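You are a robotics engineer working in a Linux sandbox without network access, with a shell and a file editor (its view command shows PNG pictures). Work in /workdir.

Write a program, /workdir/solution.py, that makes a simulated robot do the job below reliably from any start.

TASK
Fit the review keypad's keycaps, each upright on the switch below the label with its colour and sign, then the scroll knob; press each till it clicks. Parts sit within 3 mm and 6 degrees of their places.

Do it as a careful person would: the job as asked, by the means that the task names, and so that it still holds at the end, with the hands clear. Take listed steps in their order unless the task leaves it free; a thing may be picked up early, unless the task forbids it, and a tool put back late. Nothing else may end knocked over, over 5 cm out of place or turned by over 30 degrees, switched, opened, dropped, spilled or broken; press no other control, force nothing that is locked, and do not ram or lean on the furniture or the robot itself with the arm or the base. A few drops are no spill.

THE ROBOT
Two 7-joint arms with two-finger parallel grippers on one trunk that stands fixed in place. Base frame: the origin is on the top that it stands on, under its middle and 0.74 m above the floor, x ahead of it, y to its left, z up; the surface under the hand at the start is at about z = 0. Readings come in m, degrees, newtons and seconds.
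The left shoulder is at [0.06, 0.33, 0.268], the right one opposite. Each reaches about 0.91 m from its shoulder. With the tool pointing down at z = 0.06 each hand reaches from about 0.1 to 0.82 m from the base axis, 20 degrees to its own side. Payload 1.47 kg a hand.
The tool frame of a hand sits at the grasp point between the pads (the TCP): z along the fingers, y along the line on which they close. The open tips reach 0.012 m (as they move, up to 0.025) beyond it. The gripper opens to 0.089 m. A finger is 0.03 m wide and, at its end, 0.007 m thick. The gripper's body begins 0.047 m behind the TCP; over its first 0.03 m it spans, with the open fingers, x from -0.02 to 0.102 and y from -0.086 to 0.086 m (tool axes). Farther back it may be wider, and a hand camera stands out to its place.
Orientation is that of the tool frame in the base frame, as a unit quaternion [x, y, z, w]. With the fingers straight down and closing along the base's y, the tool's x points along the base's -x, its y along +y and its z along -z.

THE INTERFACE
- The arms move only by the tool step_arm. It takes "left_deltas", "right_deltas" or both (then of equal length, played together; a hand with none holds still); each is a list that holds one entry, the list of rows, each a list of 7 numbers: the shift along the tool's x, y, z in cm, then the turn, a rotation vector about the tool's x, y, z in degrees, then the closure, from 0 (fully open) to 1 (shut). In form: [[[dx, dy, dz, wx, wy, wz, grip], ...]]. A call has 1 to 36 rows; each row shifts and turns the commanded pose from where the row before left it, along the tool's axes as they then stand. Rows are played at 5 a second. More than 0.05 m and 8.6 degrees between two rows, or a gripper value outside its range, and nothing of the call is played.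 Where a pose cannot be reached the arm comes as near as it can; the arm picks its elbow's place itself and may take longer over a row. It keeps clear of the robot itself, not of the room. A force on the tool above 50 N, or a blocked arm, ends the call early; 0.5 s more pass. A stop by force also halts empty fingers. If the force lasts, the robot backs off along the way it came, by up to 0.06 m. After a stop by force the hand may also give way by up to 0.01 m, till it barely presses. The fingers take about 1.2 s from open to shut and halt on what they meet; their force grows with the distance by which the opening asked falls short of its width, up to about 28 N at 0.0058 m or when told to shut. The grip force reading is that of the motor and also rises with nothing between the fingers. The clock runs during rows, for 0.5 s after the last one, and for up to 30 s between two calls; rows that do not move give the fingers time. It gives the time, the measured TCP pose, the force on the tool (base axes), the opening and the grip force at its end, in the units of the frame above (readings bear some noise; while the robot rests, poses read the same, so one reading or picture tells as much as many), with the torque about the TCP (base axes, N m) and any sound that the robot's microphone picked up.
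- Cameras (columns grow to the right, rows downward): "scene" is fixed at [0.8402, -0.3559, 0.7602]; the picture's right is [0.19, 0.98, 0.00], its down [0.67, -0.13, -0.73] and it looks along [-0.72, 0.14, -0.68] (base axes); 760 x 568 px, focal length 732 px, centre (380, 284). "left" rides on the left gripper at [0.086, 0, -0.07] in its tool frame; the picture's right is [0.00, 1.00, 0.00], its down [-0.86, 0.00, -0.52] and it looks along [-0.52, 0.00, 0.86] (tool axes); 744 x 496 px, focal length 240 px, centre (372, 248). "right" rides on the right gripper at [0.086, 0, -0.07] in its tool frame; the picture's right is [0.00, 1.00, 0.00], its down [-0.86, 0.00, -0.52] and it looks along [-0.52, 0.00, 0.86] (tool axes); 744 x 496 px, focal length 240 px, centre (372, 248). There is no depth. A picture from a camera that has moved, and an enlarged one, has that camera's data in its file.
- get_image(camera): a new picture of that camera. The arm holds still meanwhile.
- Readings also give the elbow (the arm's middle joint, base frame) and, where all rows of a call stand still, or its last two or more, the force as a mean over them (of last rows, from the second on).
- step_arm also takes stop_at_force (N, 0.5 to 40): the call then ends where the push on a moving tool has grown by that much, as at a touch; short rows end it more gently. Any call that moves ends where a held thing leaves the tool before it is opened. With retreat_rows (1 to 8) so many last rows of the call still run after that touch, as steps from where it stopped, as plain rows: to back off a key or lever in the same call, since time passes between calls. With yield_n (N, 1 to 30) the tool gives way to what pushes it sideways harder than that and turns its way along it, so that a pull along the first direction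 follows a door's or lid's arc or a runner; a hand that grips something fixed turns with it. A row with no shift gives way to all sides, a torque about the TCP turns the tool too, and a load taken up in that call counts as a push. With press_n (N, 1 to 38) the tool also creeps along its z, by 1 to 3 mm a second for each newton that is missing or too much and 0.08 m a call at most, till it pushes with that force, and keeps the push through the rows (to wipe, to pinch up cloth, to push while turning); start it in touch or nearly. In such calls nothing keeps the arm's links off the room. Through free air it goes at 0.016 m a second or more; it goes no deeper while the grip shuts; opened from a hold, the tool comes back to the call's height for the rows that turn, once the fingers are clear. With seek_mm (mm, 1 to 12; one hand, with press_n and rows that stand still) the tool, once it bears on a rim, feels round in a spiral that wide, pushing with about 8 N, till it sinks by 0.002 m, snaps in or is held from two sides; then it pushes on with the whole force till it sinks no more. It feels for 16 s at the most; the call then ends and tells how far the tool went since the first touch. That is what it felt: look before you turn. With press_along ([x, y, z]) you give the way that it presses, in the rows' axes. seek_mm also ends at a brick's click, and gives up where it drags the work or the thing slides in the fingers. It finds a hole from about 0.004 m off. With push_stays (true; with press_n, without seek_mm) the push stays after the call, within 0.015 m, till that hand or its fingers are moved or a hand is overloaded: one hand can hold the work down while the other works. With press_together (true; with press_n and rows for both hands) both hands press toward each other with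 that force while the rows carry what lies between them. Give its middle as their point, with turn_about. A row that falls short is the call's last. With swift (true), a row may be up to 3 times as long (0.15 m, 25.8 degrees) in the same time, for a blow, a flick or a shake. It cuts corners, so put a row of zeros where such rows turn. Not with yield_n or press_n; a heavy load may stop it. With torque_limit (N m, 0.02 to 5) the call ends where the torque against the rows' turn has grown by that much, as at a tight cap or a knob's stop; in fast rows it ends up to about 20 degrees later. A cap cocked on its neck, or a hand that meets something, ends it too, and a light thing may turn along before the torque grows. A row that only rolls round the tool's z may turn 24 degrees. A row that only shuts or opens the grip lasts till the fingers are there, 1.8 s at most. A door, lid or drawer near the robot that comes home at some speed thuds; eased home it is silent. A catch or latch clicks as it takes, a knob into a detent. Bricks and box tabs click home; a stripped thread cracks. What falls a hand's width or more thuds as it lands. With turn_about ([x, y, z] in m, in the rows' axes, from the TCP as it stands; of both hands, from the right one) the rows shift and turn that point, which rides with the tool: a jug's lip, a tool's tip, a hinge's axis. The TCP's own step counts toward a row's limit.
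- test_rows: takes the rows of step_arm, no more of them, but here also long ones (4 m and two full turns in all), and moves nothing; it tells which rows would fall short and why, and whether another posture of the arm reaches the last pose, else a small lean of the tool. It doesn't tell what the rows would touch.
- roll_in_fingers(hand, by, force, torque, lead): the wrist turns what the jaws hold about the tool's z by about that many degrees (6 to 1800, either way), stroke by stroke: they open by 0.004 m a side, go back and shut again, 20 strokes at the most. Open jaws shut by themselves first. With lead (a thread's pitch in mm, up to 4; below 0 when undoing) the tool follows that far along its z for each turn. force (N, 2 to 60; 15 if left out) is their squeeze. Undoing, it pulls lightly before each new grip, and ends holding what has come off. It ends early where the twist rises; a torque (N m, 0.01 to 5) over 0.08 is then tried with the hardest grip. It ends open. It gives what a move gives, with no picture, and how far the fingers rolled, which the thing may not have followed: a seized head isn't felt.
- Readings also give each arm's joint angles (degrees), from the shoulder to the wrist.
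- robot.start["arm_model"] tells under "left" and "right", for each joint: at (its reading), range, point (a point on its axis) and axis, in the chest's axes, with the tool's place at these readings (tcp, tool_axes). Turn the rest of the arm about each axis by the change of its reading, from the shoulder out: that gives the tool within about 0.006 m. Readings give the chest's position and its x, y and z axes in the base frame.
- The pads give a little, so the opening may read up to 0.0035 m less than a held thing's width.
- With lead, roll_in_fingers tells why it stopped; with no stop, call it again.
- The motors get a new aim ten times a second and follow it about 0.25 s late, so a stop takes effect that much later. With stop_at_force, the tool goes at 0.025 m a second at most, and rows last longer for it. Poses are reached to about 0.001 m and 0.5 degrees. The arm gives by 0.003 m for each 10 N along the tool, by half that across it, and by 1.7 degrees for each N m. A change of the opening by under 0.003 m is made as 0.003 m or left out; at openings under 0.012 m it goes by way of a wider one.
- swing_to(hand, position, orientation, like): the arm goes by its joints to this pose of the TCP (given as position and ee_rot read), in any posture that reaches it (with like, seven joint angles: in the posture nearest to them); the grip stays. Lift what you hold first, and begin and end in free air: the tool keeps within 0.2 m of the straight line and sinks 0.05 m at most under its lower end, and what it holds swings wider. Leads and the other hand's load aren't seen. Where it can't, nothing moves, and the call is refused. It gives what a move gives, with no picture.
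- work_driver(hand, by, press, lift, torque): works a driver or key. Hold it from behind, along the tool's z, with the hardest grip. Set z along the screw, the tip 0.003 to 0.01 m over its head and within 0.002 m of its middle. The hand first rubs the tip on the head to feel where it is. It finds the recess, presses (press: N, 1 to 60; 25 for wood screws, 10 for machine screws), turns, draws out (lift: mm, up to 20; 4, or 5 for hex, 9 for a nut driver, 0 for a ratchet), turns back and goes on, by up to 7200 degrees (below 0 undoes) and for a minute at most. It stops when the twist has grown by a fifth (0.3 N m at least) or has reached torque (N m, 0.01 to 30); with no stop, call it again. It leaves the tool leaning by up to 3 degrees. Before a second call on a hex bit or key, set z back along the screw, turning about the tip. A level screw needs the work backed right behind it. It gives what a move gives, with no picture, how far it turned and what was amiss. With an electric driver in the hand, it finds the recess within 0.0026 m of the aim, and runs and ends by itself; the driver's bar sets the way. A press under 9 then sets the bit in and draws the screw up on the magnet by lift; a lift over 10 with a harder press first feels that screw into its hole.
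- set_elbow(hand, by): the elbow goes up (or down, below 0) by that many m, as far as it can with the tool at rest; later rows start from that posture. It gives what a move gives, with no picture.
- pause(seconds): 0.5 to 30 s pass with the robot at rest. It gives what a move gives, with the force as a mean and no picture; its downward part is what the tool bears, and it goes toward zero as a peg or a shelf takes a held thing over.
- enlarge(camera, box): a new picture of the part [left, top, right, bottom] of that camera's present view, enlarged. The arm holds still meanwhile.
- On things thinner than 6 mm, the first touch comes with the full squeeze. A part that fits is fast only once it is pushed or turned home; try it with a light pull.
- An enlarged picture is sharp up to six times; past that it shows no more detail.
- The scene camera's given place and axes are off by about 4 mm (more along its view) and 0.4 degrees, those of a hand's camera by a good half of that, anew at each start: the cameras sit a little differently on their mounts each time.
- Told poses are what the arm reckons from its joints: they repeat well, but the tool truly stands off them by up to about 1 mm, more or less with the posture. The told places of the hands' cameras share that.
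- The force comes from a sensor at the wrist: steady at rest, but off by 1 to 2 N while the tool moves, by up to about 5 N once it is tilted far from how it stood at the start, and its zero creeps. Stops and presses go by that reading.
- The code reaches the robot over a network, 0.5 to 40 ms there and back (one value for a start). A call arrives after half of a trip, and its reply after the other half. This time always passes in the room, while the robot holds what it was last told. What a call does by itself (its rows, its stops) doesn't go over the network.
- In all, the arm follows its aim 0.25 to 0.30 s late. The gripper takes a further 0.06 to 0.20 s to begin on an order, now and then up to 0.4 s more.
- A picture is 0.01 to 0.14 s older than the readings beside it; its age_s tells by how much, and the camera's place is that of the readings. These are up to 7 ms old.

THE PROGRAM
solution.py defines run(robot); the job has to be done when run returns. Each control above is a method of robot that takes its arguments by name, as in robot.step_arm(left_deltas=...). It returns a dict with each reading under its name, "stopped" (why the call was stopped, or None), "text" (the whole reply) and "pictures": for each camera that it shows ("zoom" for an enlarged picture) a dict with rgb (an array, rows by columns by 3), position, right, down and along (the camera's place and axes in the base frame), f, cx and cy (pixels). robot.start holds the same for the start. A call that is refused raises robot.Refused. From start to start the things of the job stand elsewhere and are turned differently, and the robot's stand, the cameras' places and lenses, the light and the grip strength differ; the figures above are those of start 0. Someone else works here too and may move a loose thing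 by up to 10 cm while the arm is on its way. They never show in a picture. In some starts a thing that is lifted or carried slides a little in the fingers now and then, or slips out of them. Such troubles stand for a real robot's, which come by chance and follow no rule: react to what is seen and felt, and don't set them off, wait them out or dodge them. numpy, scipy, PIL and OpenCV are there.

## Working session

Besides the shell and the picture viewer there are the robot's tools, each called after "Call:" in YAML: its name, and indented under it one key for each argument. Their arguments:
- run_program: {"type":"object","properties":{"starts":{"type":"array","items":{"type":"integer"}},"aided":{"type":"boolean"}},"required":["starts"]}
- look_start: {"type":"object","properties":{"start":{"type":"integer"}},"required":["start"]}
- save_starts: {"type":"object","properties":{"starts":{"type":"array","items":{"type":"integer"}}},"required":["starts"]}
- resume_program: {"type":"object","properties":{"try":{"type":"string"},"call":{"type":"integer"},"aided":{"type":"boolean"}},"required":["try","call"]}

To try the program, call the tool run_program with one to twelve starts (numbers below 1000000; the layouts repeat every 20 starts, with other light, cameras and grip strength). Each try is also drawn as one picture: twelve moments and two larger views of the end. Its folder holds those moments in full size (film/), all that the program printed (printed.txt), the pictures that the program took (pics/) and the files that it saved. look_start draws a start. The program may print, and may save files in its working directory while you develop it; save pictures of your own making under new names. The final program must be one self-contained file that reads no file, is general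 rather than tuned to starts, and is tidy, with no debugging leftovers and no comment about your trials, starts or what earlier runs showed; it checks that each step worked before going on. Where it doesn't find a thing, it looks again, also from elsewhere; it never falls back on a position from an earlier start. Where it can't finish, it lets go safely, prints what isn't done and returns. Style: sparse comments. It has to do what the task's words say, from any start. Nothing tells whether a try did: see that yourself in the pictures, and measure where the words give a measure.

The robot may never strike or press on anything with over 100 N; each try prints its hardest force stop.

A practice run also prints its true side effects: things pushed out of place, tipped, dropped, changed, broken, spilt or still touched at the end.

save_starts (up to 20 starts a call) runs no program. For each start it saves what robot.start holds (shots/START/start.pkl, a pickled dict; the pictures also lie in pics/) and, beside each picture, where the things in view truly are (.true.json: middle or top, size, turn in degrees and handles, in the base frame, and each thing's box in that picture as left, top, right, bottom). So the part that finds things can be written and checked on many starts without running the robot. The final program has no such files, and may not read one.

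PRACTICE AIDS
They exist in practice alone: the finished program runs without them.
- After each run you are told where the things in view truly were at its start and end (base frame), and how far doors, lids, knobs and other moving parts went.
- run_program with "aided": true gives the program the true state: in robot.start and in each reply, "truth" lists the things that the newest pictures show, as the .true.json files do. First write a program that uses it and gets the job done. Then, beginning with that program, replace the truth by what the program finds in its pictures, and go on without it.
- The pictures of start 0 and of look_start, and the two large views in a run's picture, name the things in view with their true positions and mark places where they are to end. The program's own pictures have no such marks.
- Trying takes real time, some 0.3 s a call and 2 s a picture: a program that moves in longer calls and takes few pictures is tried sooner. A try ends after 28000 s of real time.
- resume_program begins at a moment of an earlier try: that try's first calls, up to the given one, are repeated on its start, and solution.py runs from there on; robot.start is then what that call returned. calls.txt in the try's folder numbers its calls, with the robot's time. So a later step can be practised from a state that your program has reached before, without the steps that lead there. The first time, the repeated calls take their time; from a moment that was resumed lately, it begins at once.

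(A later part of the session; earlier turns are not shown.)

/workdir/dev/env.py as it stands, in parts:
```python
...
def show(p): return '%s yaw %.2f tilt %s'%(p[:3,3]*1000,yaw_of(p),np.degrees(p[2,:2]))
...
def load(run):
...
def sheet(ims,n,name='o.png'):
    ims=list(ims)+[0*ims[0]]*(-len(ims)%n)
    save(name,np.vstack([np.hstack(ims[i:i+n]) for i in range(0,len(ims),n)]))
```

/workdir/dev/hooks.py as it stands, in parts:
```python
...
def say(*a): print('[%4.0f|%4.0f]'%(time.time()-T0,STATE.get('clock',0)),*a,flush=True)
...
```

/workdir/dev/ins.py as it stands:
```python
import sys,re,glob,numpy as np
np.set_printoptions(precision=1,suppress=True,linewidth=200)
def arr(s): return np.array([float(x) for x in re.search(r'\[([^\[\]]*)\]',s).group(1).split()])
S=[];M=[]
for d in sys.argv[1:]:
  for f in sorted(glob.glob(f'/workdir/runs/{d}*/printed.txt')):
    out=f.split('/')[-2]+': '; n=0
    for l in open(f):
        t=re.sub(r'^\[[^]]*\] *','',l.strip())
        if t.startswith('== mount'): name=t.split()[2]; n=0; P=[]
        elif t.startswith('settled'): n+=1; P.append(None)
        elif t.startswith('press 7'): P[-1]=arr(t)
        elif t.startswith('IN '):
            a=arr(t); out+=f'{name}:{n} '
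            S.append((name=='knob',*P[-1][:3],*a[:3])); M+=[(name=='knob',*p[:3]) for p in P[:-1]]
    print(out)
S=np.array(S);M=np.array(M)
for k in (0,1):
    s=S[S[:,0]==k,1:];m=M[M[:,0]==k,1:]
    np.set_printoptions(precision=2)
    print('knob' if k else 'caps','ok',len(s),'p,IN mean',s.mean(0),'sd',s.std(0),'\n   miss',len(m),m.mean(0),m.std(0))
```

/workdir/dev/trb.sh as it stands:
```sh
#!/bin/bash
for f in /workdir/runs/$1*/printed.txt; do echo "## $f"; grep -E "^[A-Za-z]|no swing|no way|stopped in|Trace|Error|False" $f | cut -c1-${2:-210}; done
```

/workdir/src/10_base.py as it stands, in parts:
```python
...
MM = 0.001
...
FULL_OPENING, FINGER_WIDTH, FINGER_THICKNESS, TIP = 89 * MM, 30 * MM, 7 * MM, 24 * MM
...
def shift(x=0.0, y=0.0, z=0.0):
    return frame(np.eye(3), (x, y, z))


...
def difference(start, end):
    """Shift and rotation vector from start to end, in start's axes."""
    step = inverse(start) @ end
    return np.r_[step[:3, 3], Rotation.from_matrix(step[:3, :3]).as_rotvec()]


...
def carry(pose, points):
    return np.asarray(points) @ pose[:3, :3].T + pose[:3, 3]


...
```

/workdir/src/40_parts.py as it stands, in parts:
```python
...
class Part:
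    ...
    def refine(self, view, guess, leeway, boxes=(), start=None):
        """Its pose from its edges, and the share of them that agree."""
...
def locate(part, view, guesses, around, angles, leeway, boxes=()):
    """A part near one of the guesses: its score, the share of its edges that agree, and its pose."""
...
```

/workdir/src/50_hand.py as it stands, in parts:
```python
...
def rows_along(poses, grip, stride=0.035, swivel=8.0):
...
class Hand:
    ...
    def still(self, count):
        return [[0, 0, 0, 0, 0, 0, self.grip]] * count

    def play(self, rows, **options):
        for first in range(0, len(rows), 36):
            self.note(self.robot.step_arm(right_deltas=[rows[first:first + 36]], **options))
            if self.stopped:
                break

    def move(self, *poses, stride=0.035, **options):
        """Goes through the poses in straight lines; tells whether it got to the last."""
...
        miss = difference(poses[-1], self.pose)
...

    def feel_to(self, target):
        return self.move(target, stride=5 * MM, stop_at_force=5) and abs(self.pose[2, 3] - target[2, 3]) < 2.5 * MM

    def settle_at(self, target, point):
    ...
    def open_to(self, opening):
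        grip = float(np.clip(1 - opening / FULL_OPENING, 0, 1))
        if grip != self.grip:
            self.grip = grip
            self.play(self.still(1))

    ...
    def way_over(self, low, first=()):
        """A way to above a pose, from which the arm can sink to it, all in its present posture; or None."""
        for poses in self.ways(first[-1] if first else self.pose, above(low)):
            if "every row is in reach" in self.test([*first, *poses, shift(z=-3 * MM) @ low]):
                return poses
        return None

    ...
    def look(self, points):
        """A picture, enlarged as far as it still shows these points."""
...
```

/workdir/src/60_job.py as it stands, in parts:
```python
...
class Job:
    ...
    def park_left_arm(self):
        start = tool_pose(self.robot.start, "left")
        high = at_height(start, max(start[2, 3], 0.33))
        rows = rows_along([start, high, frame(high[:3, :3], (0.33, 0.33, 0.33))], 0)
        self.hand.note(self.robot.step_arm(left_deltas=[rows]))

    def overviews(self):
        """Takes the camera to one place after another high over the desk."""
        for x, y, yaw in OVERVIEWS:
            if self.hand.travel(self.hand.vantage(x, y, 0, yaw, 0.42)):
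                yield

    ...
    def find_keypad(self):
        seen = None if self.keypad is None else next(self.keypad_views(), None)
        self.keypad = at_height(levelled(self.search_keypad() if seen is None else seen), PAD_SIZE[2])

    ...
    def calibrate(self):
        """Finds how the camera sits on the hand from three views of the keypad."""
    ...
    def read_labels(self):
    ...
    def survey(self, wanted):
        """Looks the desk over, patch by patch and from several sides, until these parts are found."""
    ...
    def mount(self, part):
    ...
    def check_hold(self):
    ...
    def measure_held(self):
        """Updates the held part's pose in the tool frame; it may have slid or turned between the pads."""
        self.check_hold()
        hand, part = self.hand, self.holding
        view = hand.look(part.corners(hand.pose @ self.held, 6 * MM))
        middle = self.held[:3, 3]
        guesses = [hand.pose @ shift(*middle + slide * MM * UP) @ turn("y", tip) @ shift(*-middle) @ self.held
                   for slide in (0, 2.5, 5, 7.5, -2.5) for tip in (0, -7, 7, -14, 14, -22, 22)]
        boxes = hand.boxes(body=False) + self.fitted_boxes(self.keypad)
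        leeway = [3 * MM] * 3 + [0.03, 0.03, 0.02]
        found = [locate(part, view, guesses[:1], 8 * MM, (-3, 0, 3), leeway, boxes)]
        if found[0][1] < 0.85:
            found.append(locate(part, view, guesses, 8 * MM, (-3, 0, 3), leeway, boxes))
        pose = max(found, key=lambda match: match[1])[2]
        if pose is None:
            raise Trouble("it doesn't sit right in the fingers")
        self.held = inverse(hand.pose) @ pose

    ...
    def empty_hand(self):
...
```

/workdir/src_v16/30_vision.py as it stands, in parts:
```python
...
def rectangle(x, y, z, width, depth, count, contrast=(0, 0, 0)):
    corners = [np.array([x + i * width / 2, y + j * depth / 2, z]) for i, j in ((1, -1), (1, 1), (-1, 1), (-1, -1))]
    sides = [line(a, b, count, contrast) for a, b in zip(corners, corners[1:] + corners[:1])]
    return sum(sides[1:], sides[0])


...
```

```bash
cd /workdir; dev/trb.sh 019 170; python dev/ins.py 019
```

```text
## /workdir/runs/019_start43/printed.txt
[1178| 551]    no way [ 71. -17. -57. 154. 156. -38.  34.] right hand would fall short: row 4, 5, 6, 7 (row 4: joint 1, 7 at its end (1 is at the shoulder); short by 0.04
[1189| 555]    no way [ 75. -20. -59. 154. 152. -39.  -6.] right hand would fall short: row 5, 6, 7 (row 5: joint 1 at its end (1 is at the shoulder); short by 0.049 m an
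[1198| 560]    no way [ 72. -18. -58. 154. 155. -39. -54.] right hand would fall short: row 5, 6, 7 (row 5: joint 1 at its end (1 is at the shoulder); short by 0.049 m an
[1211| 566]    no way [ 77. -22. -60. 155. 149. -40.  88.] right hand would fall short: row 4, 5, 6, 7 (row 4: joint 1, 5, 7 at its end (1 is at the shoulder); short by 0
[1254| 584]    stop/heard: stopped in row 8 (right hand): the force on the tool changed by as much as was asked; the commanded pose now lies on the row's line, as far alo
knob: the fingers don't get over it
## /workdir/runs/019_start44/printed.txt
[ 975| 447]    no swing [ -31.  -25.   51.  160. -150.  -41.   74.] [ -39.  -28.   92.  133. -144.  -53.  -53.]
[ 992| 455]    no swing [ -31.  -25.   51.  160. -150.  -41.   74.] [ 24. -16.   0. 129.   0.  66.   8.]
[ 996| 455]    no way [ 24. -16.   0. 129.   0.  66.   8.] right hand would fall short: row 4, 5 (row 4: the arm would meet the robot's body; short by 0.089 m and 63.0 de
[1256| 562]    no way [ 46. -25. -31. 164. 160. -39. -12.] right hand would fall short: row 3, 4, 5, 6, 7 (row 3: the arm would meet the robot's body; short by 0.147 m an
[1269| 567]    no way [ 46. -25. -30. 164. 160. -39.  79.] right hand would fall short: row 4, 5, 6, 7 (row 4: joint 5, 7 at its end (1 is at the shoulder); short by 0.05
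[1287| 574]    no way [ 50. -26. -33. 165. 158. -40. -98.] right hand would fall short: row 5, 6, 7 (row 5: joint 6, 7 at its end (1 is at the shoulder); short by 0.044 m
[1300| 579]    no way [  50.  -26.  -34.  164.  158.  -40. -144.] right hand would fall short: row 5, 6, 7 (row 5: joint 6, 7 at its end (1 is at the shoulder); short by 
[1317| 585]    no swing [ -95.   21.  109.  155.  157.  -47. -144.] [  50.  -43.  -23.  146.  164.  -75. -143.]
[1329| 591]    no swing [ -95.   21.  109.  155.  157.  -47. -144.] [  24.  -15.    1.  129.    0.   66. -144.]
[1371| 611]    stop/heard: stopped in row 8 (right hand): the force on the tool changed by as much as was asked; the commanded pose now lies on the row's line, as far alo
## /workdir/runs/019_start45/printed.txt
[1003| 456]    no way [ 72. -22. -44. 160. 155. -39. -43.] right hand would fall short: row 5, 6, 7 (row 5: joint 1 at its end (1 is at the shoulder); short by 0.024 m an
[1022| 464]    no way [ 69. -22. -42. 160. 156. -38. 136.] right hand would fall short: row 5, 6, 7 (row 5: joint 1 at its end (1 is at the shoulder); short by 0.026 m an
[1028| 466]    no swing [ -43.  -22.   45.  160. -155.  -39. -113.] [ 67. -39. -29. 143. 161. -73. 137.]
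[1261| 561]    sits knob False [0.59 0.83]
## /workdir/runs/019_start46/printed.txt
[ 772| 362]    no way [  75.  -22.  -66.  153.  149.  -41. -145.] right hand would fall short: row 4, 5, 6, 7 (row 4: joint 6, 7 at its end (1 is at the shoulder); short 
[ 778| 365]    no swing [ 101.   18. -117.  152. -154.  -39.  -38.] [  64.  -38.  -42.  137.  154.  -74. -144.]
[1023| 455]    no swing [ -40.  -25.   50.  160. -151.  -40.   66.] [ 14.  35.  77.  94. 145. -79.   2.]
[1036| 461]    no swing [ -40.  -25.   50.  160. -151.  -40.   66.] [ 24. -15.   1. 129.   0.  66.  38.]
[1203| 523]    no way [ 62. -23. -39. 162. 156. -39. -46.] right hand would fall short: row 5, 6, 7 (row 5: joint 1, 7 at its end (1 is at the shoulder); short by 0.058 m
[1206| 525]    no swing [ -43.  -24.   41.  162. -156.  -39. -114.] [ 60. -40. -26. 144. 162. -74. -46.]
[1216| 532]    no swing [ -43.  -24.   41.  162. -156.  -39. -114.] [ 27. -15.  -2. 129.  -0.  66. -80.]
[1221| 532]    no way [ 27. -15.  -2. 129.  -0.  66. -80.] right hand would fall short: row 5 (row 5: joint 2, 4 at its end (1 is at the shoulder); short by 0.041 m and 0
[1341| 577]    no swing [ -63.  -25.   43.  162. -154.  -40.   91.] [ -45.  -36.   91.  104. -143.  -79.  125.]
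[1353| 583]    no swing [ -63.  -25.   43.  162. -154.  -40.   91.] [ 23. -15.   2. 129.   1.  66. 102.]
[1357| 583]    no way [ 23. -15.   2. 129.   1.  66. 102.] right hand would fall short: row 3, 4, 5 (row 3: the arm would meet the robot's body; short by 0.046 m and 48.0
## /workdir/runs/019_start48/printed.txt
[1000| 466]    no way [ 73. -22. -43. 160. 155. -39. -40.] right hand would fall short: row 5, 6, 7 (row 5: joint 1, 7 at its end (1 is at the shoulder); short by 0.049 m
[1018| 474]    no way [ 69. -20. -40. 160. 158. -38. 137.] right hand would fall short: row 3, 4, 5, 6, 7 (row 3: joint 5, 7 at its end (1 is at the shoulder); short by 0
[1026| 477]    no swing [ -42.  -24.   46.  160. -153.  -39. -111.] [ 66. -38. -27. 143. 162. -73. 138.]
[1149| 534]    no way [ 56. -22. -42. 160. 156. -39.  81.] right hand would fall short: row 4, 5, 6, 7 (row 4: joint 5, 7 at its end (1 is at the shoulder); short by 0.06
[1153| 537]    no swing [ -54.  -23.   43.  161. -155.  -39.   57.] [ 53. -40. -28. 144. 162. -74.  81.]
## /workdir/runs/019_start49/printed.txt
[ 322| 167]    no way [ 147.  -16. -112.  136.  157.  -41.  147.] right hand would fall short: row 5, 6, 7 (row 5: joint 1 at its end (1 is at the shoulder); short by 0.0
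[1054| 478]    no swing [ -44.  -25.   44.  162. -154.  -40. -116.] [ -80.  -29.  130.   96. -156.  -66.  -66.]
[1180| 538]    no way [ 48. -23. -39. 162. 157. -39. -15.] right hand would fall short: row 5, 6, 7 (row 5: joint 1, 7 at its end (1 is at the shoulder); short by 0.075 m
[1192| 543]    no way [ 52. -24. -42. 162. 155. -40. -56.] right hand would fall short: row 5, 6, 7 (row 5: joint 1, 7 at its end (1 is at the shoulder); short by 0.063 m
[1204| 549]    no way [ 50. -23. -40. 162. 156. -39.  76.] right hand would fall short: row 4, 5, 6, 7 (row 4: joint 5, 7 at its end (1 is at the shoulder); short by 0.04
[1221| 556]    no way [  53.  -25.  -42.  162.  154.  -40. -100.] right hand would fall short: row 5, 6, 7 (row 5: joint 6, 7 at its end (1 is at the shoulder); short by 
[1265| 575]    stop/heard: stopped in row 8 (right hand): the force on the tool changed by as much as was asked; the commanded pose now lies on the row's line, as far alo
knob: the fingers don't get over it
## /workdir/runs/019_start50/printed.txt
[ 836| 393]    no way [ 60. -16. -50. 154. 160. -38.  31.] right hand would fall short: row 6, 7 (row 6: joint 1 at its end (1 is at the shoulder); short by 0.058 m and 4
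[ 857| 400]    no way [  74.  -23.  -58.  156.  148.  -41. -134.] right hand would fall short: row 5, 6, 7 (row 5: joint 6, 7 at its end (1 is at the shoulder); short by 
[ 865| 403]    no swing [ -72.  -24.   59.  156. -148.  -41.  -38.] [  67.  -40.  -38.  140.  155.  -74. -134.]
[1113| 499]    no way [ 67. -23. -35. 163. 158. -39. -36.] right hand would fall short: row 5, 6, 7 (row 5: joint 1 at its end (1 is at the shoulder); short by 0.066 m an
[1117| 501]    no swing [ -30.  -24.   38.  163. -157.  -39. -100.] [ 65. -40. -24. 145. 164. -74. -36.]
[1224| 552]    no swing [ -44.  -26.   34.  165. -158.  -39.  105.] [ -72.  -45.  110.   76. -138.  -87.   -8.]
[1236| 559]    no swing [ -44.  -26.   34.  165. -158.  -39.  105.] [ 24. -15.   1. 129.   0.  66.  44.]
[1241| 559]    no way [ 24. -15.   1. 129.   0.  66.  44.] right hand would fall short: row 3, 4, 5 (row 3: the arm would meet the robot's body; short by 0.022 m and 34.0
## /workdir/runs/019_start57/printed.txt
[ 834| 391]    no swing [-83.  28. 128. 161. 146. -42. -21.] [-14.  47.  89. 127. 127. -65. -68.]
up: the fingers didn't get round it
[1359| 589]    sits knob False [0.58 0.95]
019_start43: report:1 reply:1 remove:1 five:1 two:1 undo:1 down:1 four:1 three:1 one:1 done:1 up:1 knob:1 
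019_start44: report:1 reply:1 remove:1 five:1 two:1 undo:1 down:1 four:1 one:1 three:1 done:1 up:1 knob:1 
019_start45: report:1 reply:1 remove:1 five:1 two:1 undo:1 down:1 four:1 three:1 one:1 done:1 up:1 knob:1 
019_start46: report:1 reply:1 remove:1 five:1 undo:1 two:1 down:1 four:1 three:1 one:1 done:2 up:1 knob:1 
019_start48: report:1 reply:1 remove:1 five:1 two:1 undo:1 down:1 four:1 three:1 one:1 done:1 up:1 knob:1 
019_start49: report:1 reply:1 remove:1 five:1 two:1 undo:1 down:1 four:1 three:1 one:1 done:1 up:1 knob:1 
019_start50: report:1 reply:1 remove:1 five:1 two:1 undo:1 down:1 four:1 one:1 three:1 done:1 up:1 knob:1 
019_start57: report:1 remove:1 reply:1 five:1 undo:1 two:1 down:1 three:1 four:1 one:1 done:1 up:1 knob:1 
caps ok 96 p,IN mean [-0.1  -0.01 -1.02  0.09 -0.01 -1.28] sd [0.34 0.32 0.35 0.41 0.28 0.42] 
   miss 1 [ 0.15  0.13 -7.59] [0. 0. 0.]
knob ok 8 p,IN mean [ 0.12  0.16 -0.37  0.05  0.07 -0.28] sd [0.19 0.25 0.1  0.18 0.15 0.05] 
   miss 0 [nan nan nan] [nan nan nan]/workdir/dev/ins.py:21: RuntimeWarning: Mean of empty slice.
  print('knob' if k else 'caps','ok',len(s),'p,IN mean',s.mean(0),'sd',s.std(0),'\n   miss',len(m),m.mean(0),m.std(0))
numpy/_core/_methods.py:136: RuntimeWarning: invalid value encountered in divide
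  ret = um.true_divide(
numpy/_core/_methods.py:222: RuntimeWarning: Degrees of freedom <= 0 for slice
  ret = _var(a, axis=axis, dtype=dtype, out=out, ddof=ddof,
numpy/_core/_methods.py:180: RuntimeWarning: invalid value encountered in divide
  arrmean = um.true_divide(arrmean, div, out=arrmean,
numpy/_core/_methods.py:211: RuntimeWarning: invalid value encountered in divide
  ret = um.true_divide(
```

```bash
cd /workdir && grep -B8 -A14 "didn't get round" runs/019_start57/printed.txt | cut -c1-190; grep -l "left the tool" runs/*/printed.txt; grep -h -B3 -A6 "left the tool" runs/*/printed.txt | cut -c1-220 | head -50; echo; for f in runs/016*/printed.txt runs/019*/printed.txt; do echo $f $(grep "held #" $f | python -c "
import sys,re
for l in sys.stdin:
    d=[float(x) for x in re.findall(r'\[([^\[\]]*)\]',l)[2].split()]
    if abs(d[2])>1.3 or abs(d[4])>3 or abs(d[0])>1.5: print(d,end=' ')
"); done
```

```text
[1064| 471]    held #100 [ 0.47 -0.01 11.91] d [-0.87 -0.04  0.86 -0.39  0.69 -0.3 ] [0.95 0.98]
[1064| 471]   IN done [ 0.83  0.36 -1.82  0.34  0.3   0.67]
[1081| 478]    press 8 [ 0.41 -0.02  1.93] F [ 0.  -0.9  6.8] J [ -91.  -18.  119.  136. -154.  -38.   17.]
[1087| 480]    press 16 [0.56 0.05 1.73] F [-0.7 -1.  15.3]
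[1092| 482]    stop/heard: None snap [ 289.6 -154.6   64.5] open 0.0 ['mount', 'press_home', 'press']
[1092| 482]    press 24 [ 0.35 -0.22  0.73] F [-2.3 -2.3 24.1]
[1098| 484] == mount up try 0
[1099| 484]   route yaw -90 -> -7 [ -54.  -24.   38.  163. -157.  -39. -127.]
up: the fingers didn't get round it
[1132| 502]    pad #102 [-0.28 -0.2  -0.06  0.11 -0.07 -0.02] 1.00
[1132| 502] keypad [ 254.79 -103.84   20.  ] yaw -7.0 tilt [0. 0.]
[1138| 505]   tile #103 [ 0.21 -0.34  0.02] up:0.97 knob:0.98
[1138| 505]   at up [ 275.11 -365.14   18.52] yaw -87.9 tilt [0.12 0.24]
[1138| 505] == mount up try 1
[1139| 505]   route yaw -88 -> -7 [ -88.  -17.   68.  150. -154.  -39. -134.]
[1157| 517]   taken [ 275.05 -364.16   19.98] yaw -87.7 tilt [0. 0.] [1.   0.79] open 0.0221 J [ -90.  -19.   70.  150. -152.  -40. -136.]
[1166| 520]    held #105 [-0.26 -0.03 11.95] d [-0.21  0.03 -0.22 -0.    0.61 -0.2 ] [0.96 0.94]
[1167| 520]    pad #106 [ 0.5   0.7  -0.24 -0.   -0.1  -0.04] 1.00
[1175| 524]    held #107 [-0.27 -0.03 11.96] d [-0.02 -0.   -0.01 -0.02  0.09 -0.01] [0.97 0.99]
[1176| 524]    pad #108 [-0.4  -0.01 -0.28  0.01  0.11  0.07] 1.00
[1183| 527]    settled [-0.2  -0.03  0.14 -0.3  -0.1   0.26]
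[1187| 528]    press 7 [ 0.46 -0.24 -1.16 -0.42 -0.32  0.25] F [-1.3 -0.5  8.2]
[1188| 528]    pad #109 [ 0.27 -0.3   0.1  -0.06 -0.   -0.05] 1.00
runs/014_start0/printed.txt
[ 488| 261]    press 8 [0.3  7.58 1.42] F [-0.4 -4.   5.8]
[ 492| 263]    stop/heard: None snap [191.3  13.9  64.4] open 0.0 ['mount', 'press_home', 'press']
[ 492| 263]    press 16 [0.34 8.39 0.12] F [ 0.5 -2.1 14.7]
[ 494| 264]    stop/heard: stopped in row 2 (right hand): the held thing left the tool; the commanded pose is now the measured one None [190.6  12.7  76.4] open 0.0 ['mount', 'press_home']
[ 494| 264] == mount down try 0
[ 495| 264]   route ('yaw -92 -> 169', array([-35.,  23.,  80., 137., 145., -44., -17.]), array([ 21.,  33.,  54., 113., 145., -51., 105.]))
[ 517| 275]   taken [ 305.35 -178.07   19.3 ] yaw -91.7 tilt [0. 0.] [0.99 0.89] open 0.0221 J [-10.  10.  46. 134. 168. -39. -43.]
[ 527| 279]    held #68 [ 1.66  0.08 12.5 ] d [ 1.62 -0.09  0.11 -0.5   0.25 -0.25] [0.95 0.9 ]
[ 529| 279]    pad #69 [ 0.39  0.17 -0.4   0.03  0.04  0.03] [348.     0.99]
[ 534| 282]    held #70 [ 1.58  0.08 12.59] d [-0.09  0.01 -0.09 -0.07  0.18  0.02] [0.95 0.93]

runs/016_start20/printed.txt [1.43, 0.03, 1.31, 0.36, -1.11, -0.11]
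runs/016_start32/printed.txt [0.58, 0.03, -3.7, -0.16, 0.31, 0.07] [1.51, 0.01, 1.45, 0.37, -1.14, -0.21] [-0.49, 0.01, -2.12, -0.26, 0.82, -0.08] [0.47, 0.16, -2.33, 0.02, 0.08, -0.12]
runs/016_start33/printed.txt [1.56, -0.09, 0.32, -0.14, 0.06, -0.16]
runs/016_start35/printed.txt [-1.88, 0.57, -1.11, 0.15, 0.2, -0.08]
runs/019_start43/printed.txt [0.19, -0.2, -1.39, 0.13, -0.29, -0.2] [-0.15, 0.14, -1.48, -0.08, 0.2, -0.29] [-0.31, 0.19, -1.72, 0.07, 0.8, -0.07]
runs/019_start44/printed.txt
runs/019_start45/printed.txt
runs/019_start46/printed.txt [-0.68, -0.16, -3.81, 0.21, 0.72, -0.09]
runs/019_start48/printed.txt
runs/019_start49/printed.txt [0.32, -0.03, -3.14, 0.13, -0.29, 0.11] [0.09, 0.0, -2.65, 0.04, -0.07, 0.05] [-0.02, 0.1, -2.67, -0.15, 0.63, 0.11]
runs/019_start50/printed.txt [-0.25, -0.14, -2.11, -0.07, 0.13, -0.06] [-0.15, -0.16, -5.05, 0.47, -0.42, 0.3] [-1.33, 0.0, 1.42, 0.3, 1.35, 0.51]
runs/019_start57/printed.txt
```

```bash
cd /workdir && cat > dev/t14.py <<'E'
exec(open('/workdir/dev/env.py').read())
L=pickle.load(open(f'/workdir/runs/{sys.argv[1]}/views.pkl','rb'))
ims=[]
for i in map(int,sys.argv[2:]):
    l=L[i]; print(i,l['stack'],l['clock'],show(l['tool']),l['opening']); ims.append(cv2.imdecode(l['png'],1))
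sheet(ims,2)
E
python dev/t14.py 019_start57 101 102 103 104; awk '$2>=483 && $2<=506' runs/019_start57/calls.txt
```

```text
101 ['mount', 'take'] 492.2 [ 210.7 -339.5   84.8] yaw -90.32 tilt [ 0.49 -0.  ] 0.0319
102 ['recover', 'find_keypad', 'measure_keypad'] 502.5 [284.3 -84.8 156.8] yaw -179.89 tilt [ 0.   -0.11] 0.0319
103 ['recover', 'survey', 'sightings'] 505.3 [ 281.7 -148.6  347.1] yaw 179.66 tilt [-0.34 -0.23] 0.0319
104 ['mount', 'take'] 510.7 [ 275.  -365.    85.6] yaw -87.73 tilt [ 0.17 -0.32] 0.0319
414 483.1 s step_arm
415 484.3 s step_arm
416 484.5 s test_rows
417 484.5 s test_rows
418 485.9 s step_arm
419 487.1 s step_arm
420 490.8 s swing_to
421 492.2 s step_arm
422 492.2 s test_rows
423 492.2 s enlarge
424 493.6 s step_arm
425 494.8 s step_arm
426 496.4 s step_arm
427 497.8 s step_arm
428 501.3 s swing_to
429 502.5 s step_arm
430 502.5 s enlarge
431 504.1 s swing_to
432 505.3 s step_arm
433 505.3 s enlarge
434 505.9 s test_rows
435 506.0 s test_rows
```

View /workdir/dev/o.png

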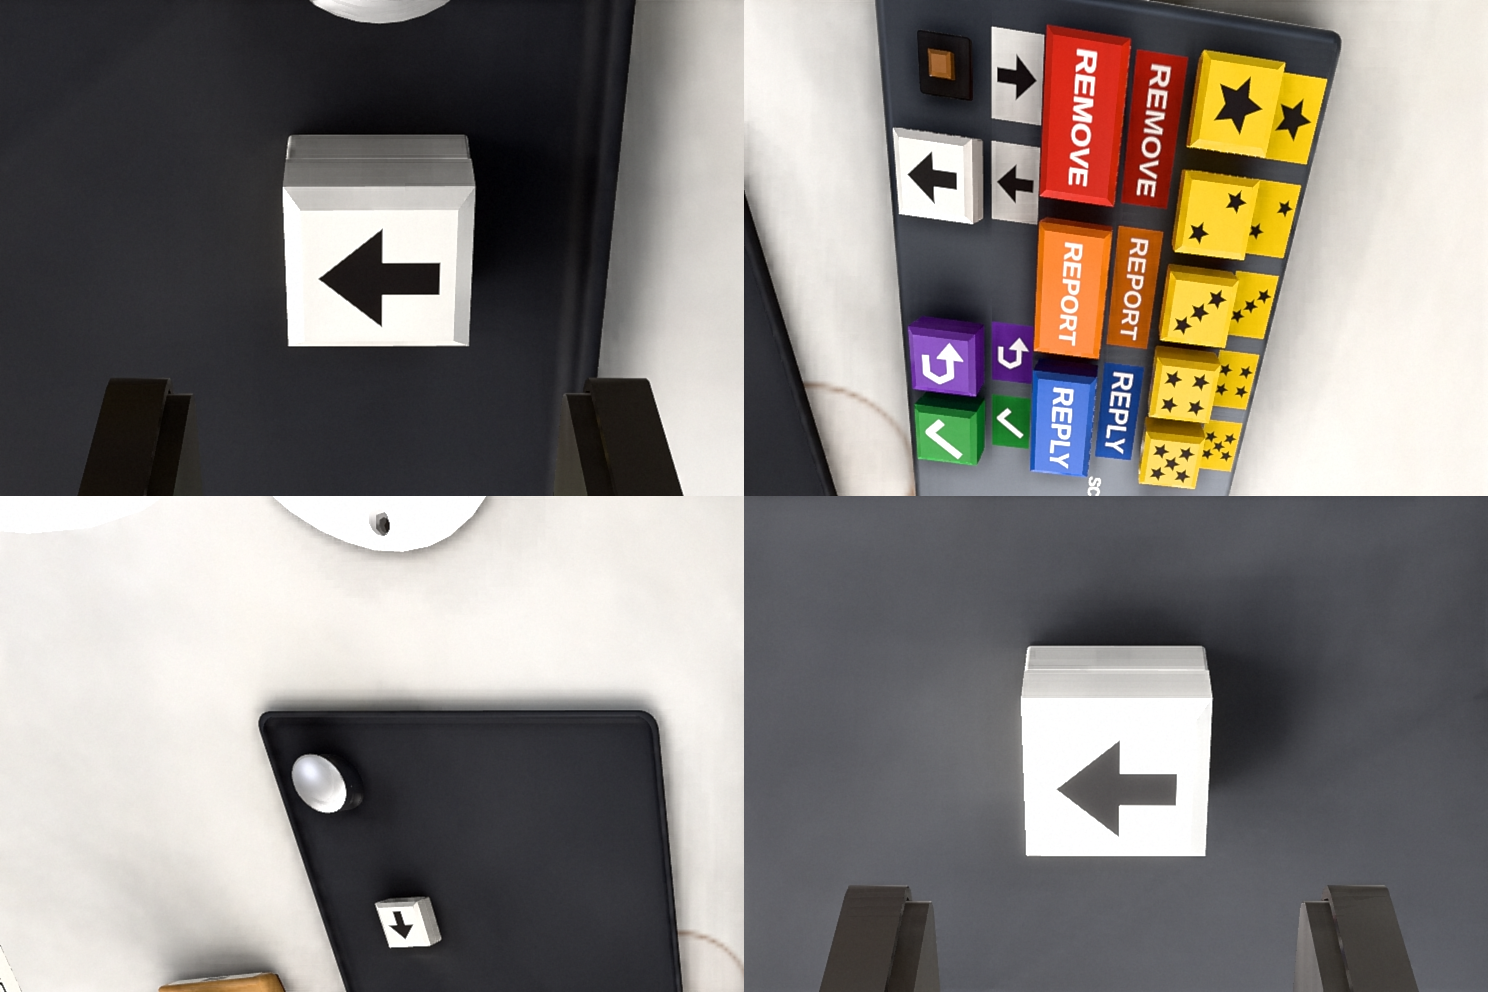

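```bash
cd /workdir && python - <<'E'
def sub(f,a,b):
    s=open(f).read(); assert s.count(a)==1,(f,a,s.count(a)); open(f,'w').write(s.replace(a,b))
H='src/50_hand.py';J='src/60_job.py'
sub(H,'''        self.play(rows_along([self.pose, *poses], self.grip, stride) + self.still(2), **options)
        miss = difference(poses[-1], self.pose)
        return np.linalg.norm(miss[:3]) < 4 * MM and np.degrees(np.linalg.norm(miss[3:])) < 2
''','''        for route in (poses, poses[-1:]):
            self.play(rows_along([self.pose, *route], self.grip, stride) + self.still(2), **options)
            miss = difference(poses[-1], self.pose)
            distance, angle = np.linalg.norm(miss[:3]), np.degrees(np.linalg.norm(miss[3:]))
            if distance < 2.5 * MM and angle < 2:
                return True
            if self.stopped or distance > 15 * MM or angle > 10:
                break
        return False
''')
sub(H,''' and abs(self.pose[2, 3] - target[2, 3]) < 2.5 * MM
''','''
''')
sub(J,'''            found.append(locate(part, view, guesses, 8 * MM, (-3, 0, 3), leeway, boxes))
        pose = max(found, key=lambda match: match[1])[2]
        if pose is None:
''','''            found.append(locate(part, view, guesses, 8 * MM, (-3, 0, 3), leeway, boxes))
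            found.append((0, *part.refine(view, guesses[0], leeway, boxes)[::-1]))
        _, agreement, pose = max(found, key=lambda match: match[1])
        if agreement <= 0.5:
''')
E
cat > dev/x5.py <<'E'

_co=Job.carry_over
def carry_over(j,tool):
    p=j.holding; h=j.hand; n=STATE['drops']=STATE.get('drops',0)+1
    if p.tries==0 and n<=12 and 'set_on' in STATE['stack']:
        k=STATE['k']=STATE.get('k',int(j.keypad[0,3]*1e4)%3)+1
        poses=h.way_over(tool); poses=poses[:[0,2,4][k%3]]
        rows=rows_along([h.pose,*poses],h.grip)+h.still(1)
        g=1-(h.opening+3*MM)/FULL_OPENING
        if k%3==1:
            for r in rows[-4:]: r[6]=g
        h.play(rows); h.open_to(p.size[1]+3*MM); h.open_to(0); say('DROPPED',p.name,k%3,h.pose[:3,3]*1000)
        j.check_hold()
    if n>12: raise SystemError
    _co(j,tool)
Job.carry_over=carry_over
def work(self):
    self.park_left_arm(); self.find_keypad(); self.calibrate(); self.read_labels(); self.survey(self.parts)
    order=[self.parts[i] for i in (6,4,12,1,7,10,9,3,5,2,0,11)]
    for part in order:
        try: self.mount(part)
        except Trouble as t: print(part.name,t); self.empty_hand()
        if STATE.get('drops',0)>=9: break
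    for _ in islice(self.overviews(),1): self.hand.look(carry(shift(0.28,-0.15,0),rectangle(0,0,0,0.35,0.6,3).points))
    self.find_keypad(); self.survey(self.parts)
Job.work=work
E
./build.sh dev dev/x5.py
```

```text
1350 solution.py
```

Call:
run_program:
  starts: [43,48]

```text
start 43: the program ran to its end; ended at 398 s after 274 calls; force stops 0; side effects: none; picture: runs/020_start43/film.png
truly, at the start (base frame, m): review keypad middle [0.214, 0.049, 0.017], turned 40.0 degrees; one-star keycap middle [0.259, -0.188, 0.012], turned -84.0 degrees; two-star keycap middle [0.363, -0.276, 0.012], turned -98.0 degrees; three-star keycap middle [0.311, -0.32, 0.012], turned 0.0 degrees; four-star keycap middle [0.311, -0.232, 0.012], turned -86.0 degrees; five-star keycap middle [0.363, -0.188, 0.012], turned -95.0 degrees; remove keycap middle [0.415, -0.314, 0.012], turned -87.0 degrees; report keycap middle [0.415, -0.194, 0.012], turned -94.0 degrees; reply keycap middle [0.415, -0.254, 0.012], turned -90.0 degrees; up keycap middle [0.259, -0.276, 0.012], turned -90.0 degrees; down keycap middle [0.311, -0.188, 0.012], turned -90.0 degrees; undo keycap middle [0.363, -0.32, 0.012], turned -180.0 degrees; done keycap middle [0.259, -0.232, 0.012], turned -81.0 degrees; scroll knob middle [0.259, -0.32, 0.013], turned -90.0 degrees; rubber stamp middle [0.32, -0.43, 0.039], turned -85.0 degrees; desk fan vanes middle [0.687, -0.545, 0.265], turned to 0.0 degrees (shut 0.0, open 180.0)
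truly, at the end (base frame, m): review keypad middle [0.214, 0.049, 0.017], turned 40.0 degrees; one-star keycap middle [0.259, -0.188, 0.012], turned -84.0 degrees; two-star keycap middle [0.29, -0.063, 0.008], turned -60.0 degrees; three-star keycap middle [0.311, -0.32, 0.012], turned 0.0 degrees; four-star keycap middle [0.199, 0.085, 0.033], turned 40.0 degrees; five-star keycap middle [0.23, 0.123, 0.031], turned -138.0 degrees; remove keycap middle [0.404, -0.31, 0.012], turned -67.0 degrees; report keycap middle [0.345, -0.11, 0.008], turned -65.0 degrees; reply keycap middle [0.241, 0.065, 0.033], turned 41.0 degrees; up keycap middle [0.259, -0.276, 0.012], turned -90.0 degrees; down keycap middle [0.227, -0.125, 0.011], turned 173.0 degrees; undo keycap middle [0.363, -0.298, 0.012], turned 180.0 degrees; done keycap middle [0.259, -0.232, 0.012], turned -81.0 degrees; scroll knob middle [0.279, -0.327, 0.016], turned -93.0 degrees; note sheet middle [0.352, 0.319, 0.009], its own corners [[0.335, 0.211, 0.003], [0.453, 0.276, 0.012], [0.369, 0.427, 0.012], [0.252, 0.361, 0.001]], 100% lying open; booklet middle [0.343, 0.332, 0.007], its own corners [[0.339, 0.206, 0.003], [0.346, 0.21, 0.005], [0.234, 0.388, 0.001], [0.228, 0.384, 0.0]], 52% lying open
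truly, parts that move: desk fan vanes turns from 0 (shut) to 180 (open) degrees: 0 at the start, 0 to 0 on the way, 0 at the end; mouse back button slides from 0 (shut) to 1 (open) mm: -0 at the start, -0 to -0 on the way, -0 at the end; right arrow key slides from 0 (shut) to 1 (open) mm: -0 at the start, -0 to -0 on the way, -0 at the end
4 [ 0.41 -0.19  0.02] 
[ 719| 315]   tile #65 [ 0.26 -0.43  0.02] three:0.95
[ 725| 315]   tile #66 [ 0.11 -0.43  0.02] 
[ 730| 315]   tile #67 [ 0.41 -0.43  0.02] 
[ 734| 315]   tile #68 [ 0.56 -0.19  0.02] 
[ 742| 315]   tile #69 [ 0.56 -0.43  0.02] 
[ 751| 315]   tile #70 [ 0.11 -0.67  0.02] 
[ 770| 340]   tile #71 [0.26 0.05 0.02] two:0.94
[ 778| 340]   tile #72 [0.11 0.05 0.02] 
[ 785| 340]   tile #73 [0.41 0.05 0.02] 
[ 793| 340]   tile #74 [0.56 0.05 0.02] 
[ 802| 340]   tile #75 [0.21 0.05 0.04] reply:0.88
[ 807| 340]   tile #76 [0.26 0.29 0.02] 
[ 814| 340]   tile #77 [0.11 0.29 0.02] 
[ 825| 340]   tile #78 [0.41 0.29 0.02] 
[ 832| 340]   tile #79 [0.56 0.29 0.02] 
[ 857| 371]   tile #80 [ 0.26 -0.19  0.02] one:0.97 two:0.95 three:0.95 up:0.97 down:0.97 done:0.96
[ 863| 371]   tile #81 [ 0.41 -0.19  0.02] 
[ 868| 371]   tile #82 [0.26 0.05 0.02] two:0.94
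[ 874| 371]   tile #83 [ 0.26 -0.43  0.02] three:0.95
[ 878| 371]   tile #84 [0.41 0.05 0.02] 
[ 883| 371]   tile #85 [ 0.41 -0.43  0.02] 
[ 887| 371]   tile #86 [ 0.56 -0.19  0.02] 
[ 893| 371]   tile #87 [ 0.56 -0.43  0.02] 
[ 904| 371]   tile #88 [0.56 0.05 0.02] 
[ 912| 371]   tile #89 [0.26 0.29 0.02] 
[ 916| 371]   tile #90 [ 0.41 -0.67  0.02] 
[ 920| 371]   tile #91 [0.41 0.29 0.02] 
[ 927| 371]   tile #92 [ 0.56 -0.67  0.02] 
[ 933| 371]   tile #93 [0.56 0.29 0.02] 
[ 933| 371]   at one [ 259.74 -186.75   22.25] yaw -84.2 tilt [ 0.67 -0.11]
[ 933| 371]   at two [291.01 -62.61  18.29] yaw -60.3 tilt [-0.34  0.06]
[ 933| 371]   at three [ 311.21 -316.8    25.24] yaw -0.2 tilt [ 0.18 -0.28]
[ 933| 371]   at four [199.58  84.59  40.94] yaw 40.3 tilt [0.47 0.33]
[ 933| 371]   at five None
[ 933| 371]   at remove None
[ 933| 371]   at report None
[ 933| 371]   at reply [242.77  63.88  44.3 ] yaw 40.4 tilt [0.09 0.21]
[ 933| 371]   at up [ 259.17 -274.72   20.46] yaw -90.2 tilt [ 0.25 -0.34]
[ 933| 371]   at down None
[ 933| 371]   at undo None
[ 933| 371]   at done [ 259.5 -230.5   21.7] yaw -81.0 tilt [ 0.37 -0.22]
[ 933| 371]   at knob None
Not done: the one is not fitted.
Not done: the two is not fitted.
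Not done: the three is not fitted.
Not done: the four is not fitted.
Not done: the five is not fitted.
Not done: the remove is not fitted.
Not done: the report is not fitted.
Not done: the reply is not fitted.
Not done: the up is not fitted.
Not done: the down is not fitted.
Not done: the undo is not fitted.
Not done: the done is not fitted.
Not done: the knob is not fitted.
[ 941| 398] end

start 48: the program ran to its end; ended at 361 s after 285 calls; force stops 0; side effects: none; picture: runs/020_start48/film.png
truly, at the start (base frame, m): review keypad middle [0.222, 0.046, 0.017], turned -31.0 degrees; one-star keycap middle [0.221, -0.193, 0.012], turned -83.0 degrees; two-star keycap middle [0.327, -0.279, 0.012], turned -97.0 degrees; three-star keycap middle [0.276, -0.324, 0.012], turned 1.0 degrees; four-star keycap middle [0.274, -0.236, 0.012], turned -85.0 degrees; five-star keycap middle [0.325, -0.191, 0.012], turned -94.0 degrees; remove keycap middle [0.38, -0.316, 0.012], turned -86.0 degrees; report keycap middle [0.377, -0.196, 0.012], turned -93.0 degrees; reply keycap middle [0.378, -0.256, 0.012], turned -89.0 degrees; up keycap middle [0.223, -0.281, 0.012], turned -89.0 degrees; down keycap middle [0.273, -0.192, 0.012], turned -89.0 degrees; undo keycap middle [0.328, -0.323, 0.012], turned -179.0 degrees; done keycap middle [0.222, -0.237, 0.012], turned -80.0 degrees; scroll knob middle [0.224, -0.325, 0.013], turned -89.0 degrees; rubber stamp middle [0.32, -0.43, 0.039], turned -85.0 degrees; ink pad middle [0.454, -0.43, 0.006], turned -90.0 degrees
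truly, at the end (base frame, m): review keypad middle [0.222, 0.046, 0.017], turned -31.0 degrees; one-star keycap middle [0.221, -0.193, 0.012], turned -83.0 degrees; two-star keycap middle [0.203, 0.1, 0.033], turned -35.0 degrees; three-star keycap middle [0.276, -0.324, 0.012], turned 1.0 degrees; four-star keycap middle [0.251, 0.071, 0.033], turned -28.0 degrees; five-star keycap middle [0.319, -0.203, 0.012], turned -86.0 degrees; remove keycap middle [0.376, -0.316, 0.012], turned -81.0 degrees; report keycap middle [0.205, 0.05, 0.033], turned -33.0 degrees; reply keycap middle [0.379, -0.257, 0.012], turned -90.0 degrees; up keycap middle [0.223, -0.281, 0.012], turned -89.0 degrees; down keycap middle [0.272, -0.192, 0.012], turned -90.0 degrees; undo keycap middle [0.291, -0.207, 0.015], turned -102.0 degrees; done keycap middle [0.222, -0.237, 0.012], turned -80.0 degrees; scroll knob middle [0.374, -0.11, 0.009], turned 47.0 degrees; note sheet middle [0.352, 0.319, 0.009], its own corners [[0.335, 0.211, 0.003], [0.452, 0.276, 0.012], [0.369, 0.427, 0.012], [0.252, 0.361, 0.001]], 100% lying open; booklet middle [0.343, 0.332, 0.007], its own corners [[0.339, 0.206, 0.003], [0.346, 0.21, 0.005], [0.234, 0.388, 0.001], [0.228, 0.384, 0.0]], 52% lying open
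truly, parts that move: left mouse button slides from 0 (shut) to 1 (open) mm: -0 at the start, -0 to -0 on the way, -0 at the end; right arrow key slides from 0 (shut) to 1 (open) mm: -0 at the start, -0 to -0 on the way, -0 at the end; down arrow key slides from 0 (shut) to 1 (open) mm: -0 at the start, -0 to -0 on the way, -0 at the end; right mouse button slides from 0 (shut) to 1 (open) mm: -0 at the start, -0 to -0 on the way, -0 at the end
1 [ 0.22 -0.43  0.02] three:0.96
[ 685| 294]   tile #52 [ 0.07 -0.43  0.02] 
[ 691| 294]   tile #53 [ 0.37 -0.43  0.02] remove:0.92
[ 695| 294]   tile #54 [ 0.52 -0.19  0.02] 
[ 700| 294]   tile #55 [ 0.52 -0.43  0.02] 
[ 705| 294]   tile #56 [ 0.07 -0.67  0.02] 
[ 720| 318]   tile #57 [0.22 0.05 0.02] two:0.92 four:0.88
[ 726| 318]   tile #58 [0.07 0.05 0.02] 
[ 732| 318]   tile #59 [0.37 0.05 0.02] 
[ 736| 318]   tile #60 [0.22 0.04 0.04] two:0.94 four:0.92
[ 744| 318]   tile #61 [0.52 0.05 0.02] 
[ 753| 318]   tile #62 [0.22 0.29 0.02] 
[ 759| 318]   tile #63 [0.07 0.29 0.02] 
[ 767| 318]   tile #64 [0.52 0.29 0.02] 
[ 791| 342]   tile #65 [ 0.37 -0.19  0.02] five:0.96 remove:0.92 reply:0.94 knob:0.95
[ 797| 342]   tile #66 [ 0.37 -0.43  0.02] remove:0.92
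[ 801| 342]   tile #67 [0.37 0.05 0.02] 
[ 806| 342]   tile #68 [ 0.52 -0.19  0.02] 
[ 811| 342]   tile #69 [ 0.52 -0.43  0.02] 
[ 818| 342]   tile #70 [0.52 0.05 0.02] 
[ 826| 342]   tile #71 [ 0.37 -0.67  0.02] 
[ 829| 342]   tile #72 [0.37 0.29 0.02] 
[ 834| 342]   tile #73 [ 0.52 -0.67  0.02] 
[ 839| 342]   tile #74 [0.52 0.29 0.02] 
[ 839| 342]   at one [ 221.29 -194.23   21.16] yaw -82.9 tilt [-0.85 -0.12]
[ 839| 342]   at two [201.81 100.17  39.99] yaw -34.9 tilt [-0.17  0.39]
[ 839| 342]   at three [ 276.25 -324.36   22.4 ] yaw 1.2 tilt [-0.08 -0.04]
[ 839| 342]   at four [250.31  71.56  40.35] yaw -27.4 tilt [0.05 0.49]
[ 839| 342]   at five [ 319.11 -202.49   22.47] yaw -86.2 tilt [0.57 0.39]
[ 839| 342]   at remove [ 377.13 -315.98   19.74] yaw -80.7 tilt [0.5  0.01]
[ 839| 342]   at report [204.97  49.52  40.94] yaw -32.4 tilt [-0.22  0.73]
[ 839| 342]   at reply [ 379.15 -256.19   22.43] yaw -89.9 tilt [0.36 1.21]
[ 839| 342]   at up [ 222.18 -282.43   18.11] yaw -88.7 tilt [ 0.28 -0.2 ]
[ 839| 342]   at down [ 271.48 -192.73   17.3 ] yaw -89.9 tilt [-0.36 -0.09]
[ 839| 342]   at undo None
[ 839| 342]   at done [ 222.08 -238.01   20.5 ] yaw -79.6 tilt [ 0.06 -0.24]
[ 839| 342]   at knob [ 373.64 -110.03   19.34] yaw -0.0 tilt [0.33 0.32]
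Not done: the one is not fitted.
Not done: the two is not fitted.
Not done: the three is not fitted.
Not done: the four is not fitted.
Not done: the five is not fitted.
Not done: the remove is not fitted.
Not done: the report is not fitted.
Not done: the reply is not fitted.
Not done: the up is not fitted.
Not done: the down is not fitted.
Not done: the undo is not fitted.
Not done: the done is not fitted.
Not done: the knob is not fitted.
[ 846| 361] end
```

```bash
cd /workdir && grep -h DROPPED runs/020*/printed.txt | cut -c1-90; grep -h -E "tile #(5[0-9]|6[0-5])" runs/020_start43/printed.txt | cut -c1-150 | head -8; python - <<'E'
exec(open('/workdir/dev/env.py').read())
ims=[]
for r in ('020_start43','020_start48'):
    L=pickle.load(open(f'/workdir/runs/{r}/views.pkl','rb'))
    idx=[i for i,l in enumerate(L) if l['stack']==[]]; k=idx[-1]; print(r,k)
    ims+= [cv2.imdecode(L[k]['png'],1)]
    t=[i for i,l in enumerate(L) if i>k and l['stack'][-1:]==['sightings']]
    ims+= [cv2.imdecode(L[t[0]]['png'],1)]
sheet(ims,2)
E
```

```text
[ 184|  90] DROPPED report 1 [309.9 -80.   84.3]
[ 225| 111] DROPPED five 2 [221.8 102.9  86.4]
[ 267| 134] DROPPED knob 0 [ 259.6 -318.7   84.8]
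[ 297| 150] DROPPED two 1 [ 260.  -113.1   84.7]
[ 346| 174] DROPPED reply 2 [240.5  64.5  84.9]
[ 382| 191] DROPPED undo 0 [ 363.9 -319.1   84.9]
[ 444| 220] DROPPED down 1 [ 260.4 -102.6   84.8]
[ 497| 242] DROPPED four 2 [199.4  83.4  84.7]
[ 544| 260] DROPPED remove 0 [ 415.2 -314.3   84.8]
[ 114|  56] DROPPED report 2 [205.4  49.3  84. ]
[ 143|  71] DROPPED five 0 [ 325.2 -190.1   84.8]
[ 293| 140] DROPPED knob 1 [340.7 -80.8  85. ]
[ 339| 162] DROPPED two 2 [202.6  99.5  85.1]
[ 376| 181] DROPPED reply 0 [ 378.9 -256.4   85.3]
[ 420| 201] DROPPED undo 1 [ 268.1 -161.5   85.2]
[ 487| 230] DROPPED four 2 [250.1  71.2  84.9]
[ 535| 250] DROPPED remove 0 [ 379.7 -316.3   84.8]
[ 618| 273]   tile #50 [0.41 0.05 0.02] 
[ 623| 273]   tile #51 [ 0.41 -0.43  0.02] 
[ 630| 273]   tile #52 [ 0.56 -0.43  0.02] 
[ 641| 273]   tile #53 [0.56 0.05 0.02] 
[ 648| 273]   tile #54 [0.21 0.05 0.04] four:0.94 reply:0.92
[ 652| 273]   tile #55 [ 0.26 -0.67  0.02] 
[ 657| 273]   tile #56 [0.26 0.29 0.02] 
[ 661| 273]   tile #57 [0.11 0.29 0.02] 
020_start43 41
020_start48 31
```

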